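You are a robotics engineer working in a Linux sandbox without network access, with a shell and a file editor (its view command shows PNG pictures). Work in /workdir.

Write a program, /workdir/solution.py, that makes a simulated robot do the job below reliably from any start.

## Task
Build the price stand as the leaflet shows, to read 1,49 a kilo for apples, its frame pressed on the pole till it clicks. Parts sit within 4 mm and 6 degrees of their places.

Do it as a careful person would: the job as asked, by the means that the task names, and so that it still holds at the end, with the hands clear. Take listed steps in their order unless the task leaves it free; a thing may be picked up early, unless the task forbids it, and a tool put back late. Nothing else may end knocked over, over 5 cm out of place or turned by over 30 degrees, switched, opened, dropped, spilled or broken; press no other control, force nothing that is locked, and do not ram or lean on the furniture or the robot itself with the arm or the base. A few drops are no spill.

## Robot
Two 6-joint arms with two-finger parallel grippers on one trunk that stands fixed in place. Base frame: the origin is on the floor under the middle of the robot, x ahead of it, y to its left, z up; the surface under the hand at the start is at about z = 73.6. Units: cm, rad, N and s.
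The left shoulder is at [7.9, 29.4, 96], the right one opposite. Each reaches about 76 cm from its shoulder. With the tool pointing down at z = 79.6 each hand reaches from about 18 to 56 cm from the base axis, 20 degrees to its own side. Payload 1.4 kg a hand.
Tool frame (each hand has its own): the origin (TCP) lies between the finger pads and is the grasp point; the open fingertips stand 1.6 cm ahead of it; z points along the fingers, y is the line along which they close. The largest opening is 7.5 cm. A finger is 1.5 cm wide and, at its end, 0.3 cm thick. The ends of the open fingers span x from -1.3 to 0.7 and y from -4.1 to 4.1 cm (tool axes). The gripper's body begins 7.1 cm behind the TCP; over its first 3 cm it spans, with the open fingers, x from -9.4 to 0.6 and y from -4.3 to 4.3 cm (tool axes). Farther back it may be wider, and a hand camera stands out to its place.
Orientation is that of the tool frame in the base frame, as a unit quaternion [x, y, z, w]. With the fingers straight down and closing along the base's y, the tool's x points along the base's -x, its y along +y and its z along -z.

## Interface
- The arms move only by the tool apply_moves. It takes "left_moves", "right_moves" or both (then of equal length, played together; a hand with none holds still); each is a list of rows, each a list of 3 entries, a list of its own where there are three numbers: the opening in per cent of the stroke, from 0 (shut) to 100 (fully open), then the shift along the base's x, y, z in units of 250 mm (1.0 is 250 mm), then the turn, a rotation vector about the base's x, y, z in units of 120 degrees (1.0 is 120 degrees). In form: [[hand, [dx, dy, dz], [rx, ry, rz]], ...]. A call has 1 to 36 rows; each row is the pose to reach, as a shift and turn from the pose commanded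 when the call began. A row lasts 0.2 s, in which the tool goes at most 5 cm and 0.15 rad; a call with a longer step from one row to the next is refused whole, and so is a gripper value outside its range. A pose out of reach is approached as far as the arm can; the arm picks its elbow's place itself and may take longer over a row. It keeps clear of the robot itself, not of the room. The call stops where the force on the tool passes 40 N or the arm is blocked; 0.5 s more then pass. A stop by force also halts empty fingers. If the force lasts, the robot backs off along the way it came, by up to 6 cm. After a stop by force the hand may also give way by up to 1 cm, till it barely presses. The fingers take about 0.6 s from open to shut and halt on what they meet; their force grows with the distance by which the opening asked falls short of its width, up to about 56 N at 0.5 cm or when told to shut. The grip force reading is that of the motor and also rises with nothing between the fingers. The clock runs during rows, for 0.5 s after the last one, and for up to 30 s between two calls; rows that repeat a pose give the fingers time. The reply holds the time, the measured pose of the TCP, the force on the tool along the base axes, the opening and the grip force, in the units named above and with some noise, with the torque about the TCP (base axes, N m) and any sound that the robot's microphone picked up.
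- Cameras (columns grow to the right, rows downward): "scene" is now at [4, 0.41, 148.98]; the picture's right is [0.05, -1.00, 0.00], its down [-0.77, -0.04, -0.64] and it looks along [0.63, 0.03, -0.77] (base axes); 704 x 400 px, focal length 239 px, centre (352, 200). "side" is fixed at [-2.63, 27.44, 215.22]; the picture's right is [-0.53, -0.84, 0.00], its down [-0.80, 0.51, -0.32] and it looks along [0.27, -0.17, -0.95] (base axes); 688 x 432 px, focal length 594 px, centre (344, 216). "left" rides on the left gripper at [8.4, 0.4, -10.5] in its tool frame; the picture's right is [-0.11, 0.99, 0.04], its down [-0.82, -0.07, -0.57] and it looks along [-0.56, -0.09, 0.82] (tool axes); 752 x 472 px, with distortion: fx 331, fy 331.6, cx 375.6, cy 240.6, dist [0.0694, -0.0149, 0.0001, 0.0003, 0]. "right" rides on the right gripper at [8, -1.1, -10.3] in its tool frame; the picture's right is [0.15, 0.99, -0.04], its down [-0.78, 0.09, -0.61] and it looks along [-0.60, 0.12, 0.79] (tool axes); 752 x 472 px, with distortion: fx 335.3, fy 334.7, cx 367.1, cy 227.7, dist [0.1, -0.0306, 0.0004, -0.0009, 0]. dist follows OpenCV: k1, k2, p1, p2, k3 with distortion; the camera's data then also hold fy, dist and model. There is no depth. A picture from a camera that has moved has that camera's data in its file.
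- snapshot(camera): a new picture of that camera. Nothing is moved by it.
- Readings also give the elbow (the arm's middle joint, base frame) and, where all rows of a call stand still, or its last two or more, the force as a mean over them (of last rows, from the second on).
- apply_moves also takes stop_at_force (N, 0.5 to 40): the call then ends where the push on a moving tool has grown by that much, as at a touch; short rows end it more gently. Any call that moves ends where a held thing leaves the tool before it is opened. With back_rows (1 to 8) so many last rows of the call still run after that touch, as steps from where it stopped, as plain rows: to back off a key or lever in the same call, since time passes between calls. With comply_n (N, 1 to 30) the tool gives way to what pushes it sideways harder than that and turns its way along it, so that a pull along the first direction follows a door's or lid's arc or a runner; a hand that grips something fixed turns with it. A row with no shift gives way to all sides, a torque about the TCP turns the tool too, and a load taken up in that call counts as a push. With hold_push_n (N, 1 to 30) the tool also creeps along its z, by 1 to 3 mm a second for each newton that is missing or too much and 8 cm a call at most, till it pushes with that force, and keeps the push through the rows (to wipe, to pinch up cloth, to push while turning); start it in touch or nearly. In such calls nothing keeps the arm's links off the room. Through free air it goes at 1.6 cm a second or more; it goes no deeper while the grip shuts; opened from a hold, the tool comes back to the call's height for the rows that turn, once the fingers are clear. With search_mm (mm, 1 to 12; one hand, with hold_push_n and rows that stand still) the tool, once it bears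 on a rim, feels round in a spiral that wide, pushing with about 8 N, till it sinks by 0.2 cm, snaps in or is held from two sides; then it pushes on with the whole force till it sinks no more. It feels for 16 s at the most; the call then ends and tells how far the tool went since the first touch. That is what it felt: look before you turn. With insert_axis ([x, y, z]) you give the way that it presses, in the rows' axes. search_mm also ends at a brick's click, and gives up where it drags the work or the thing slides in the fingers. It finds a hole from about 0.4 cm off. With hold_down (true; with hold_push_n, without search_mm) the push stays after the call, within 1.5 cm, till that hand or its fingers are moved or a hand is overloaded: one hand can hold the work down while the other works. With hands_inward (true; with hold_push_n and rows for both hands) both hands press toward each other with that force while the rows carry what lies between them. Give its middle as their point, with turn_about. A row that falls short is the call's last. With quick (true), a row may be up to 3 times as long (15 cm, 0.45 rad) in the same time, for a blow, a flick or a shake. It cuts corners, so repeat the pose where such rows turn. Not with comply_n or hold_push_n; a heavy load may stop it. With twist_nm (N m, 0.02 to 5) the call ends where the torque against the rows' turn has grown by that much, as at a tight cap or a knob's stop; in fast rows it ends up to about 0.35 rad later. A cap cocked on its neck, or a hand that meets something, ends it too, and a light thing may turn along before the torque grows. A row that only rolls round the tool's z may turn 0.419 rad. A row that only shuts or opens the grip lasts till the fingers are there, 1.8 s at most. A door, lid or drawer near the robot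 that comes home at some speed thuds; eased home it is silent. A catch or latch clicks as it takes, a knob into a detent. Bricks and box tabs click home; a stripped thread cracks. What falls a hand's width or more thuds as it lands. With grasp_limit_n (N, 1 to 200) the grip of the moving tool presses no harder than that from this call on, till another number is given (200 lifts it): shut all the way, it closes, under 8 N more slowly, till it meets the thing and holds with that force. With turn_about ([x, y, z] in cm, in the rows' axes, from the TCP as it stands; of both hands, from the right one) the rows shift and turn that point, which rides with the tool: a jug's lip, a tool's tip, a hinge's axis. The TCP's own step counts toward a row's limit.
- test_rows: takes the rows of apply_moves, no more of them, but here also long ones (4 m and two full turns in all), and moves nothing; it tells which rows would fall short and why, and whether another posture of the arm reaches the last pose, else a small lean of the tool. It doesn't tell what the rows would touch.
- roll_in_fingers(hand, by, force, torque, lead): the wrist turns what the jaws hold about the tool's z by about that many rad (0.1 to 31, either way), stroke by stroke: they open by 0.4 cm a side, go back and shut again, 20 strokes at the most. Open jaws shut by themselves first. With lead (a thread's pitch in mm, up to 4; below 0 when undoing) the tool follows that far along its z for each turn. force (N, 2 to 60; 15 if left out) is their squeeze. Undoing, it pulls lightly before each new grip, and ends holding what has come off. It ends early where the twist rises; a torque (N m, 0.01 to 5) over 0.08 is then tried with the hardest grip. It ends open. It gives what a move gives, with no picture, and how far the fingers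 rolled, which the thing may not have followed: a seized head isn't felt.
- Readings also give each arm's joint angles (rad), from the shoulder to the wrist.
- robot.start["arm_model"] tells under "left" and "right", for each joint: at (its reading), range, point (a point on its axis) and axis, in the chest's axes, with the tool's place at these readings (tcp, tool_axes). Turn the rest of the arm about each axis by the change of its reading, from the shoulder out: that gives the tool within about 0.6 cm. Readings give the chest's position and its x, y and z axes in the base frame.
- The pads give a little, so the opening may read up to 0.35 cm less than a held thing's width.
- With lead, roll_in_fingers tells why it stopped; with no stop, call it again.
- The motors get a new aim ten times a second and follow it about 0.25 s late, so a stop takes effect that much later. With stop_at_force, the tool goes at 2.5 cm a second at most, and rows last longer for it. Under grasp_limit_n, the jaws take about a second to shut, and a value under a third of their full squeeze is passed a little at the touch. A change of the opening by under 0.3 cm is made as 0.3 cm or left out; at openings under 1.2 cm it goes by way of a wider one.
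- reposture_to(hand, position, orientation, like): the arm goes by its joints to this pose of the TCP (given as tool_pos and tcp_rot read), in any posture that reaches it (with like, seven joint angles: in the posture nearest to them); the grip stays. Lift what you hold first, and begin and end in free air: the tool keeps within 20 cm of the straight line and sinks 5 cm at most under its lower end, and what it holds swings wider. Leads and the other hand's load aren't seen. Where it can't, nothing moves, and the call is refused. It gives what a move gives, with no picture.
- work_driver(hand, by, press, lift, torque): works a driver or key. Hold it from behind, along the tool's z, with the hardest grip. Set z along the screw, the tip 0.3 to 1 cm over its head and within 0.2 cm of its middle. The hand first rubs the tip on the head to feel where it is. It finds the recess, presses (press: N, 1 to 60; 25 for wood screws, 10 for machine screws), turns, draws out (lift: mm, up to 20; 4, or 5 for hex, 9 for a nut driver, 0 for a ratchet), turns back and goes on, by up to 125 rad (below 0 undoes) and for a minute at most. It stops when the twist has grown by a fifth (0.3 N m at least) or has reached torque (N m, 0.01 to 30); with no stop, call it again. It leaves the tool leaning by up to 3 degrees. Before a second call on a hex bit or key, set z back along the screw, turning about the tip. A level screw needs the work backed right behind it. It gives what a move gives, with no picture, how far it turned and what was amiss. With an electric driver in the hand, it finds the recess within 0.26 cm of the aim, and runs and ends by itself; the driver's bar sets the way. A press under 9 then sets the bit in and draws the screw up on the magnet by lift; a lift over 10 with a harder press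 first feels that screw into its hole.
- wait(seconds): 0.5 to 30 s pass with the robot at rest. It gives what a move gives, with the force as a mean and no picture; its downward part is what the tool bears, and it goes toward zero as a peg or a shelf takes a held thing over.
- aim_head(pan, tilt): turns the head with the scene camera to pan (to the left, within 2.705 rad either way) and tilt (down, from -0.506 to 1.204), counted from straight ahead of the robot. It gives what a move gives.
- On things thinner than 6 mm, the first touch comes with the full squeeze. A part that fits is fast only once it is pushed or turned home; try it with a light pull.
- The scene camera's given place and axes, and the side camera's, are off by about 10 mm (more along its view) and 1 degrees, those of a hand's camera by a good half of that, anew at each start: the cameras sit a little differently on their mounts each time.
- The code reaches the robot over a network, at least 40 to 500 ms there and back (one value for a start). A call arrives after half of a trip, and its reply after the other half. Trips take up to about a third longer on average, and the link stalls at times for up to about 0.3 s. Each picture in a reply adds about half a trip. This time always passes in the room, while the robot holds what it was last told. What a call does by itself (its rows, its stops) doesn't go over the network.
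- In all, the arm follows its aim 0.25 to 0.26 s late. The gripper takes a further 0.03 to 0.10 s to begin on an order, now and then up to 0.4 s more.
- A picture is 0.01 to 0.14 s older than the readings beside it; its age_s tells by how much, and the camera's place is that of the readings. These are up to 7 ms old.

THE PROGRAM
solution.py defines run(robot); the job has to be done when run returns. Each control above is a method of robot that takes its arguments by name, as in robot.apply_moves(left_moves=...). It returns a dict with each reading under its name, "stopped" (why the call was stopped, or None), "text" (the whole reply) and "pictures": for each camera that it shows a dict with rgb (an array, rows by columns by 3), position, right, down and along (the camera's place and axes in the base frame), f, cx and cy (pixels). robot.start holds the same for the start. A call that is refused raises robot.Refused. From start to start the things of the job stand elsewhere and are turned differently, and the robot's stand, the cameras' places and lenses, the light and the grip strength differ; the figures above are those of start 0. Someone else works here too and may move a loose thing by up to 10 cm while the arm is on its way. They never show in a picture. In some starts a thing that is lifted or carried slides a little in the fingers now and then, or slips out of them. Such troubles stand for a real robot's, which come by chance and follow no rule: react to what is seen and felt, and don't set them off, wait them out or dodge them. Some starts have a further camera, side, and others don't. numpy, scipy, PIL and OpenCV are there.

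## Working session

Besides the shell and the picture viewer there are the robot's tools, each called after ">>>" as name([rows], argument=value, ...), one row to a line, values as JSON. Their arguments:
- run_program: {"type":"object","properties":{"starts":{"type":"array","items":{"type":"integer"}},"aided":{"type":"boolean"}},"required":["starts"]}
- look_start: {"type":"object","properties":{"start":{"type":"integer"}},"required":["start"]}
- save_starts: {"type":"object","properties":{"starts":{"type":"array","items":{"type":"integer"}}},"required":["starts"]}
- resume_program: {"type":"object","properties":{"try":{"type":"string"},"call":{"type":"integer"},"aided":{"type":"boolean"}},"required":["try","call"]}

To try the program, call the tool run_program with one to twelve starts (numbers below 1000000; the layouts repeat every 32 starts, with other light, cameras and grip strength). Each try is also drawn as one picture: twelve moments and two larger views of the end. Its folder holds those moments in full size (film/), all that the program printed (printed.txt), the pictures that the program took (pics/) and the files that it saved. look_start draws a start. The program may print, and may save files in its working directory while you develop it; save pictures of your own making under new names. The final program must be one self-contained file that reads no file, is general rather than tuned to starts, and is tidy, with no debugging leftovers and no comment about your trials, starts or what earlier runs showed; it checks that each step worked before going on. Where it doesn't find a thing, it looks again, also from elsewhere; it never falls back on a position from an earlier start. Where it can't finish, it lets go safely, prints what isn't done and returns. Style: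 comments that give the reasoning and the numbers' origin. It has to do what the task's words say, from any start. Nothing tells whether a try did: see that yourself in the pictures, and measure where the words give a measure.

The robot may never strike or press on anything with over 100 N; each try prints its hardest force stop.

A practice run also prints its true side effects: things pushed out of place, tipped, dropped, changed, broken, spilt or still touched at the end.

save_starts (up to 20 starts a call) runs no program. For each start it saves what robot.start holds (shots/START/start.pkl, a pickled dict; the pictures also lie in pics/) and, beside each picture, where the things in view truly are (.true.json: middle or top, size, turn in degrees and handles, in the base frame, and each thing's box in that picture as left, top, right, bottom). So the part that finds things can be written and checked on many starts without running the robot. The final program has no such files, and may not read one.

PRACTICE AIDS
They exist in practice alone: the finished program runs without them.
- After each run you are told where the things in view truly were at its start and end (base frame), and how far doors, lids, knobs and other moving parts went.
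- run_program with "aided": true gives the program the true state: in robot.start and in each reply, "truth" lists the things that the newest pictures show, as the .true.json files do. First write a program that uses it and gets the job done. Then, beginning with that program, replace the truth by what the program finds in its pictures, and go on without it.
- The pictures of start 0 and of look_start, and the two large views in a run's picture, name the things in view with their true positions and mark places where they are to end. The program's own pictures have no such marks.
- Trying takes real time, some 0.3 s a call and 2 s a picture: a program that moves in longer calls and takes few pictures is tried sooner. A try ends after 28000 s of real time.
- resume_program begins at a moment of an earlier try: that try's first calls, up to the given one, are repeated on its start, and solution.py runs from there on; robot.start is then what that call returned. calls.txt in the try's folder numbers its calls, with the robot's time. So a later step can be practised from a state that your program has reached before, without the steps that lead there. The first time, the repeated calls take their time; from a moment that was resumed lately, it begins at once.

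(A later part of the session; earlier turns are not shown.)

View /workdir/pics/m.png

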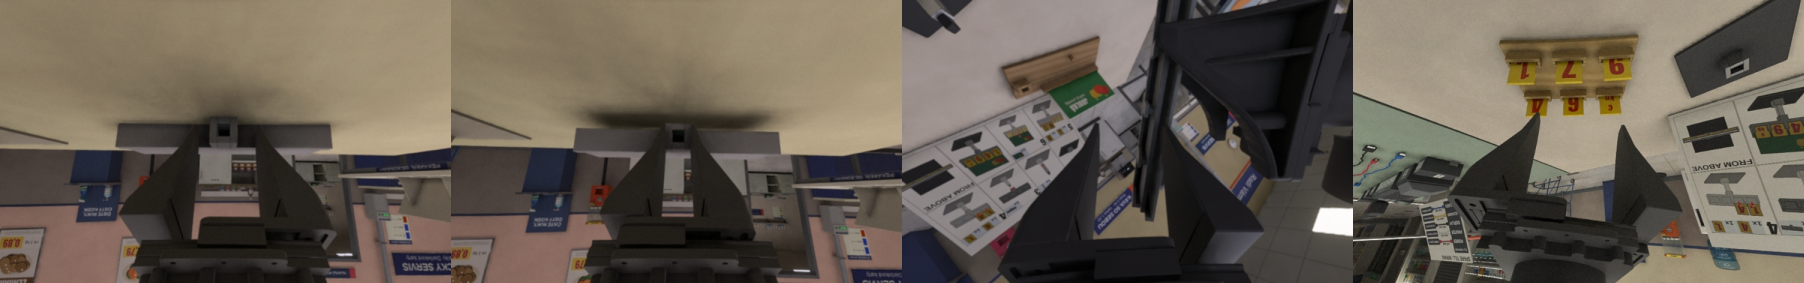

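```bash
cd /workdir && ls && wc -l src/*.py && cat dev/build.sh && cat src/a_geom.py src/b_arm.py
```

```text
__pycache__
dev
pics
runs
shots
solution.py
src
start0
tab.py
tab2.py
   115 src/a_geom.py
   299 src/b_arm.py
   367 src/c_vision.py
   247 src/d_world.py
   231 src/e_rig.py
   313 src/f_survey.py
   192 src/g_hands.py
   240 src/h_job.py
  2004 total
#!/bin/bash
# build.sh [harness]: solution.py = sources (+ a development harness)
cd /workdir; cat src/*.py $@ > solution.py; python3 -m py_compile solution.py && wc -l solution.py
import collections
import contextlib
import itertools

import cv2
import numpy as np
from scipy.spatial import ConvexHull
from scipy.spatial.transform import Rotation

# ------------------------------------------------------------------ geometry
# Lengths are in cm, angles in rad, and a pose is a 4 x 4 matrix. Most helpers
# take whole stacks of them, since the planners try many at once.

rad = np.radians
norm = np.linalg.norm
UP = np.array([0.0, 0.0, 1.0])


def vec(*x):
    return np.array(x, float)


def unit(v):
    return np.asarray(v, float) / np.maximum(norm(v, axis=-1, keepdims=True), 1e-12)


def wrap(a, period=2 * np.pi):
    return (a + period / 2) % period - period / 2


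def pose(R=np.eye(3), p=(0, 0, 0)):
    M = np.zeros(np.broadcast_shapes(np.shape(R)[:-2], np.shape(p)[:-1]) + (4, 4))
    M[..., :3, :3], M[..., :3, 3], M[..., 3, 3] = R, p, 1
    return M


def shift(x, y, z):
    return pose(p=np.stack(np.broadcast_arrays(x, y, z), axis=-1))


def spin(axis, angle):
    c, s, i, j = np.cos(angle), np.sin(angle), (axis + 1) % 3, (axis + 2) % 3
    M = np.tile(np.eye(4), np.shape(angle) + (1, 1))
    M[..., i, i], M[..., j, j], M[..., j, i], M[..., i, j] = c, c, s, -s
    return M


def rx(angle):
    return spin(0, angle)


def ry(angle):
    return spin(1, angle)


def rz(angle):
    return spin(2, angle)


def turn(v, about=(0, 0, 0)):
    """The turn by a rotation vector about a point."""
    R = cv2.Rodrigues(np.asarray(v, float))[0]
    return pose(R, about - R @ about)


def inv(M):
    R = np.swapaxes(M[..., :3, :3], -1, -2)
    return pose(R, -(R @ M[..., :3, 3:])[..., 0])


def apply(M, points):
    """Points carried by a pose; a stack of poses gives a stack of point lists."""
    moved = np.asarray(points, float) @ np.swapaxes(M[..., :3, :3], -1, -2)
    return moved + (M[..., None, :3, 3] if M.ndim > 2 else M[:3, 3])


def twist(M):
    """Shift and rotation vector of a pose as six numbers."""
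    return np.concatenate([M[..., :3, 3], Rotation.from_matrix(M[..., :3, :3]).as_rotvec()], axis=-1)


def untwist(x):
    return pose(turn(x[3:])[:3, :3], x[:3])


def apart(A, B):
    """Distance and angle between two poses."""
    x = twist(inv(A) @ B)
    return norm(x[..., :3], axis=-1), norm(x[..., 3:], axis=-1)


def straight(A, B, step=1.0):
    """Poses on the straight way from A to B, about `step` apart, without A."""
    distance, angle = apart(A, B)
    n = int(max(distance, 25 * angle) / step) + 1
    return np.array([A @ untwist(twist(inv(A) @ B) * k / n) for k in range(1, n + 1)])


def yaw_of(M):
    return np.arctan2(M[..., 1, 0], M[..., 0, 0])


def grid(*axes):
    """Every combination of the values, as one array for each axis."""
    return [a.ravel().astype(float) for a in np.meshgrid(*axes, indexing="ij")]


def adjoint(M):
    """Carries a small shift and turn from M's axes into those of its parent."""
    A = np.zeros((6, 6))
    A[:3, :3] = A[3:, 3:] = M[:3, :3]
    A[:3, 3:] = np.cross(M[:3, 3], M[:3, :3].T).T
    return A


# ------------------------------------------------------------------ the arms
# Link lengths and joint ranges are those of robot.start["arm_model"], counted
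# from the upright arm: base turn, shoulder, elbow, wrist pitch, yaw and roll.

SHOULDER = {"left": vec(6, 30, 96), "right": vec(6, -30, 96)}
UPPER, FORE, CRANK = 26.4, np.hypot(6, 24.5), np.arctan2(6, 24.5)
WRIST, TCP = 7.4, vec(4.4, 0, 16.63)
LOWEST = vec(-2.0, -1.536, CRANK + 0.1, -1.536, -1.536, -2.059)
HIGHEST = vec(2.0, 2.059, 3.054, 1.536, 1.536, 2.059)
STROKE = 7.5
DOWN = ry(np.pi)
# Each joint is a spring with dry friction: it rests about LAG short of its aim,
# and cannot step less than STICK. SPRING is its stiffness in N cm per rad.
LAG = vec(0.01, 0.031, 0.021, 0.025, 0.021, 0.016)
STICK = 0.004
SPRING = vec(8000, 8000, 8000, 1000, 1000, 1000)
# The readings are the motors'. By the cameras, a link trails its motor by FLEX of
# the motor's own lag, and by PLAY where gravity doesn't take the backlash up.
FLEX, PLAY = 0.07, vec(0.0025, 0, 0, 0.001, 0.0015, 0.0015)
# What the readings may be off by, at the tool; measured against the cameras.
READING = vec(0.6, 0.6, 0.6, 0.04, 0.04, 0.04)


class Trouble(Exception):
    """A step did not work; the text tells why."""


def links(side, q):
    """Poses of upper arm, forearm, wrist link and tool."""
    a, b, c, d, e, f = np.moveaxis(q, -1, 0)
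    upper = shift(*SHOULDER[side]) @ rz(a) @ shift(2, 0, 0) @ ry(b)
    fore = upper @ shift(0, 0, UPPER) @ ry(c)
    wrist = fore @ shift(-6, 0, 24.5) @ ry(d)
    return upper, fore, wrist, wrist @ shift(0, 0, WRIST) @ rx(e) @ rz(f) @ shift(*TCP)


def forward(side, q):
    return links(side, q)[3]


def inverse(side, M):
    """Joint angles for a tool pose, and their slack: how far they stay from the
    joints' ends and from the stretched arm, in cm of the tool's way."""
    x, y, z = np.moveaxis(M[..., :3, 3] - M[..., :3, :3] @ TCP - SHOULDER[side], -1, 0)
    a = np.arctan2(y, x)
    N = rz(-a) @ M
    pitch = np.arctan2(N[..., 0, 2], N[..., 2, 2]) % (2 * np.pi)
    out, up = np.hypot(x, y) - 2 - WRIST * np.sin(pitch), z - WRIST * np.cos(pitch)
    bend = np.arccos(np.clip((out ** 2 + up ** 2 - UPPER ** 2 - FORE ** 2) / (2 * UPPER * FORE), -1, 1))
    b = np.arctan2(out, up) - np.arctan2(FORE * np.sin(bend), UPPER + FORE * np.cos(bend))
    q = np.stack([a, b, bend + CRANK, pitch - b - bend - CRANK, -np.arcsin(np.clip(N[..., 1, 2], -1, 1)),
                  np.arctan2(N[..., 1, 0], N[..., 1, 1])], axis=-1)
    room = 20 * (np.minimum(q - LOWEST, HIGHEST - q) - LAG)
    room[..., 2] = np.minimum(UPPER + FORE - 0.15 - np.hypot(out, up), 20 * (HIGHEST[2] - q[..., 2]))
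    return q, room.min(-1)


def friction(q):
    """The shoulder's friction grows with the arm's leverage on it."""
    return vec(1, 0.65 + 0.63 * max(np.sin(q[1]), -0.2), 1, 1, 1, 1)


def finger_corners(width):
    """One finger as two convex pieces, measured in the hand camera's pictures:
    x, thickness behind the pad and z in the tool's axes."""
    waist = [[0.76, 0, -1.4], [0.76, 0.62, -1.4], [-2.9, 0, -1.4], [-2.9, 0.4, -1.4]]
    tip = [[x, y, 1.57] for x in (-0.55, 0.55) for y in (0, 0.28)] + [[-1.8, 0, 0.15], [-1.8, 0.3, 0.15]]
    root = [[0.92, 2.1, -5.1], [0.8, 2.4, -7], [0.8, 0, -7], [-6.6, 0, -7], [-6.6, 1.5, -7]]
    return [np.array(piece + waist) + [0, width / 2, 0] for piece in (tip, root)]


# Balls (x, y, z, radius) that cover the links, sized from the head camera's
# pictures with up to 1 cm to spare. A finger's y counts from its pad.
LINK_BALLS = [[[0, 0, 13, 5], [0, 0, 20, 5.5]],
              [[-2, 0, 0, 7.5], [-6, 0, 7, 5.5], [-6, 0, 13, 5], [-6, 0, 19, 5]],
              [[0, 0, 0, 5.5], [0, 0, WRIST, 5], [-4.3, 0, WRIST, 5.2]]]
BODY_BALLS = [[-4.4, 0, -13, 4.5]] + [[x, y, -9.6, 3.2] for x in (-1.8, -7) for y in (-2, 2)]
FINGER_BALLS = [[0.3, 0.1, 1.35, 0.27], [-0.35, 0.1, 1.35, 0.27], [0.3, 0.15, 0.5, 0.35], [-1.1, 0.1, 0.5, 0.35],
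                [0.3, 0.25, -0.6, 0.4], [-0.9, 0.2, -0.6, 0.4], [-2, 0.2, -0.6, 0.4],
                [0.3, 0.45, -2, 0.55], [-1.2, 0.4, -2, 0.55], [-2.7, 0.4, -2, 0.55],
                [0, 0.8, -3.6, 0.85], [-1.7, 0.7, -3.6, 0.85], [-3.5, 0.6, -3.6, 0.85],
                [-0.4, 1.3, -5.7, 1.3], [-2.8, 1.2, -5.7, 1.3], [-5, 1.1, -5.7, 1.3],
                [-0.8, 1.2, -8, 1.7], [-4.2, 1.2, -8, 1.7], [-7.5, 1.2, -8, 1.7]]


def placed(M, balls):
    balls = np.asarray(balls, float)
    centres = apply(M, balls[:, :3])
    return np.concatenate([centres, np.broadcast_to(balls[:, 3:], centres.shape[:-1] + (1,))], axis=-1)


class Arm:
    """One arm: what it was told, where it reads to be and where it truly is."""

    def __init__(self, robot, side):
        self.robot, self.side = robot, side
        self.aim, self.opening = self.motors(robot.start), STROKE
        self.read(robot.start)
        self.lag = np.array([-LAG, LAG])    # for moving down and up; learned as it goes
        self.mount = self.given_mount = inv(forward(side, self.q)) @ camera_pose(robot.start["pictures"][side])
        self.error = np.eye(4)              # the true tool in the axes of the read one
        self.checked = None                 # the read pose at which the error was last seen
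        self.errors = []                    # joint angles and error, from earlier postures
        self.held, self.in_hand = None, None    # a part's name, and its pose in the tool's axes
        self.grasp = None                   # the tool's planned pose in that part's axes
        self.firm = None                    # the opening at which it was gripped
        self.load = 0                       # that part's weight, N
        self.view = None                    # its camera's last picture
        self.other = None                   # the other arm
        self.heard = ""                     # the sounds during its moves since the last grasp

    def snapshot(self):
        self.view = View(self.robot.snapshot(camera=self.side)["pictures"][self.side])
        return self.view

    def motors(self, reply):
        R = Rotation.from_quat(reply[self.side + "_tcp_rot"]).as_matrix()
        return inverse(self.side, pose(R, reply[self.side + "_tool_pos"]))[0]

    def read(self, reply):
        lead = self.aim - self.motors(reply)
        self.q = self.aim - (1 + FLEX) * lead - PLAY * np.clip(1.5 * lead / LAG, -1, 1)
        self.width = reply[self.side + "_width"]

    @property
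    def tool(self):
        return forward(self.side, self.q) @ self.error

    @property
    def camera(self):
        return self.tool @ self.mount

    @property
    def doubt(self):
        """How much of the readings' error may be new since it was last seen."""
        if self.checked is None:
            return 2.0      # at first the things' places are as unsure
        distance, angle = apart(self.checked, forward(self.side, self.q))
        return min(0.2 + distance / 25 + angle / 0.8, 1.0)

    def likely_error(self):
        """The error to expect in a new posture. It stems mostly from fixed offsets
        of the joints, the tool and the base, which are fitted to those seen so far."""
        def effects(q):
            back = inv(forward(self.side, q))
            joints = twist(back @ forward(self.side, q + 1e-4 * np.eye(6))).T / 1e-4
            return np.c_[joints * [0.01, 0.01, 0.01, 0.02, 0.02, 0.02], np.diag(READING / 4), 0.4 * adjoint(back)[:, :3]]

        scatter = vec(0.3, 0.3, 0.3, 0.008, 0.008, 0.008)[:, None]
        rows = np.vstack([np.c_[effects(q), error] / scatter for q, error in self.errors] + [np.eye(15, 16)])
        return untwist(effects(self.q) @ np.linalg.lstsq(rows[:, :-1], rows[:, -1], rcond=None)[0])

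    def squared(self):
        """The held part's pose in the tool, put flat between the pads."""
        off = inv(self.in_hand @ self.grasp)
        return inv(self.grasp @ shift(off[0, 3], 0, off[2, 3]) @ ry(np.arctan2(off[0, 2], off[2, 2])))

    def joints(self, tool):
        return inverse(self.side, tool @ inv(self.error))

    def hand(self, tool, width, load=()):
        """The hand's balls at a tool pose, with those of a load in the tool's axes."""
        lens = apply(self.mount, [0, 0, -0.8])
        parts = [placed(tool, [*BODY_BALLS, [*lens, 2.6], [*(lens + [0, 0, -10]) / 2, 1.5], *load])]
        parts += [placed(tool @ shift(0, s * width / 2, 0), np.array(FINGER_BALLS) * [1, s, 1, 1]) for s in (1, -1)]
        return np.concatenate(parts, axis=-2)

    def balls(self, q, width, load=()):
        """Nine balls for the links, seven for the hand's body, then the rest."""
        *arm, tool = links(self.side, q)
        parts = [placed(M, balls) for M, balls in zip(arm, LINK_BALLS)]
        return np.concatenate(parts + [self.hand(tool @ self.error, width, load)], axis=-2)

    def send(self, aims):
        """Plays joint aims as rows, split where they would be too long."""
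        aims = np.clip(aims, LOWEST + 0.003, HIGHEST - 0.003)
        while len(aims):
            rows = [self.aim]
            for aim in aims:
                distance, angle = apart(forward(self.side, rows[-1]), forward(self.side, aim))
                rows += list(np.linspace(rows[-1], aim, int(max(distance / 4.2, angle / 0.13)) + 2)[1:])
            start, goals = forward(self.side, self.aim), forward(self.side, np.array(rows[1:37]))
            shifts, turns = (goals - start)[:, :3, 3] / 25, twist(goals @ inv(start))[:, 3:] / rad(120)
            moves = [[100 * self.opening / STROKE, s.tolist(), t.tolist()] for s, t in zip(shifts, turns)]
            reply = self.robot.apply_moves(**{self.side + "_moves": moves})
            self.aim, aims = rows[:37][-1], rows[37:]
            self.heard += str(reply.get("heard", ""))
            self.read(reply)
            if reply["stopped"] or "out of reach" in reply["text"]:
                short = reply["stopped"] or np.abs(self.aim - self.q).max() > 0.2
                self.reset(reply)
                self.other.reset(reply)
                if short:
                    raise Trouble(f"the {self.side} arm was stopped ({reply['stopped'] or 'out of reach'})")

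    def reset(self, reply):
        """A stop, or a row that falls short, changes the poses from which both
        arms' rows count. So the present pose is commanded outright."""
        self.aim = np.clip(self.motors(reply), LOWEST + 0.01, HIGHEST - 0.01)
        M = forward(self.side, self.aim)
        with contextlib.suppress(self.robot.Refused):
            reply = self.robot.reposture_to(hand=self.side, position=M[:3, 3].tolist(), like=reply[self.side + "_joint angles"],
                                            orientation=Rotation.from_matrix(M[:3, :3]).as_quat().tolist())
        self.read(reply)

    def bend(self, q, force):
        """How far the aims must lead for the tool to push upward with that force."""
        levers = (forward(self.side, q + 1e-4 * np.eye(6)) - forward(self.side, q))[:, 2, 3] / 1e-4
        return (1 + FLEX) * force * levers / SPRING

    def follow(self, path, free=True):
        """Takes the joints along a path. Each aim leads by its joint's lag, and a
        joint with next to nothing to do is left stuck. A move through free air
        shows the lags anew."""
        aims, at, way = [], self.q.copy(), np.zeros(6, int)
        lag = self.lag * friction(at)
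        lead = np.clip(self.aim - at - self.bend(at, self.load), *(0.7 * lag + 0.3 * lag[::-1]))
        for q in path:
            moves = np.abs(q - at) > 0.75 * STICK
            rising = (q > at).astype(int)
            extra = 0.2 * (2 * rising - 1) * np.abs(self.bend(q, self.load))    # a load adds friction
            lead = np.where(moves, self.lag[rising, range(6)] * friction(q) + extra, lead)
            if not aims:    # take up the slack first, so that all joints start together
                aims.append(at + 0.8 * lead + self.bend(at, self.load))
            at, way = np.where(moves, q, at), np.where(moves, 2 * rising - 1, way)
            aims.append(at + lead + self.bend(q, self.load))
        self.send(aims + aims[-1:])
        if free and not self.load:
            for j in np.flatnonzero(way):
                self.lag[int(way[j] > 0), j] += 0.5 * np.clip(at[j] - self.q[j], -0.015, 0.015)
            self.lag = np.clip(self.lag, [-1.8 * LAG, 0.3 * LAG], [-0.3 * LAG, 1.8 * LAG])

    def press(self, force):
        """Pushes straight down with that force and lets up again."""
        bend, lag = self.bend(self.q, -force), self.lag * friction(self.q)
        lead = np.where(np.abs(bend) > STICK, lag[(bend > 0).astype(int), range(6)], lag.mean(0))
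        self.send([self.q + lead + share * bend for share in (0, 0.25, 0.5, 0.75, 1, 1, 1, 1, 0.5)]
                  + [self.q + lag.mean(0)] * 2)

    def travel(self, corners):
        """Goes straight in joint space from corner to corner, easing in and out."""
        path = []
        for a, b in zip([self.q] + corners, corners):
            poses = forward(self.side, np.linspace(a, b, 9))
            distance, angle = apart(poses[:-1], poses[1:])
            n = int(np.maximum(distance / 2.5, angle / 0.09).sum()) + 2
            path += [a + (b - a) * (1 - np.cos(np.pi * k / n)) / 2 for k in range(1, n + 1)]
        if self.doubt < 0.5 and not self.load:
            self.errors.append((self.q, twist(self.error)))
        self.follow(path)
        if self.doubt > 0.9:
            self.error = self.likely_error()

    def trace(self, corners, step, free=False):
        """Moves the true tool along straight lines from pose to pose. It pauses at
        each, since the trailing joints would cut the corner."""
        path, slack = self.joints(np.array([M for a, b in zip([self.tool] + corners, corners)
                                            for M in [*straight(a, b, step), b, b, b]][:-3]))
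        if slack[-1] < -0.8:
            raise Trouble(f"the {self.side} hand can't reach that far")
        self.follow(path, free)

    def line(self, tool, step=1.0):
        """A straight move through free air."""
        self.trace([tool], step, free=True)

    def settle(self, tool, tolerance, at=np.eye(4)):
        """Brings the tool within a tolerance: three lengths and three angles, of
        the pose `at` that rides on it. Stuck joints stay put exactly, so each try
        moves only the set of joints that promises the least miss, counting 2 mrad
        of scatter for every joint that moves."""
        for _ in range(5):
            back = inv(self.tool @ at)
            miss = twist(back @ tool @ at) / tolerance
            if norm(miss) < 1:
                return
            J = (twist(back @ forward(self.side, self.q + 1e-4 * np.eye(6)) @ self.error @ at) / tolerance).T / 1e-4
            options = [(miss @ miss, np.zeros(6))]
            for chosen in map(np.array, itertools.product((False, True), repeat=6)):
                step = np.zeros(6)
                step[chosen] = np.linalg.lstsq(J[:, chosen], miss, rcond=None)[0]
                inside = (self.q + step > LOWEST + LAG) & (self.q + step < HIGHEST - LAG)
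                if np.all((np.abs(step) > STICK)[chosen]) and np.all(inside[chosen]):
                    options.append((np.sum((J @ step - miss) ** 2) + np.sum((0.002 * J[:, chosen]) ** 2), step))
            step = min(options, key=lambda option: option[0])[1]
            if not step.any():
                return
            self.follow([self.q + step])

    def grip(self, opening):
        self.opening = float(np.clip(opening, 0, STROKE))
        self.follow([self.q])


def camera_pose(picture):
    U, _, V = np.linalg.svd(np.stack([picture[k] for k in ("right", "down", "along")], axis=1))
    return pose(U @ V, picture["position"])
```

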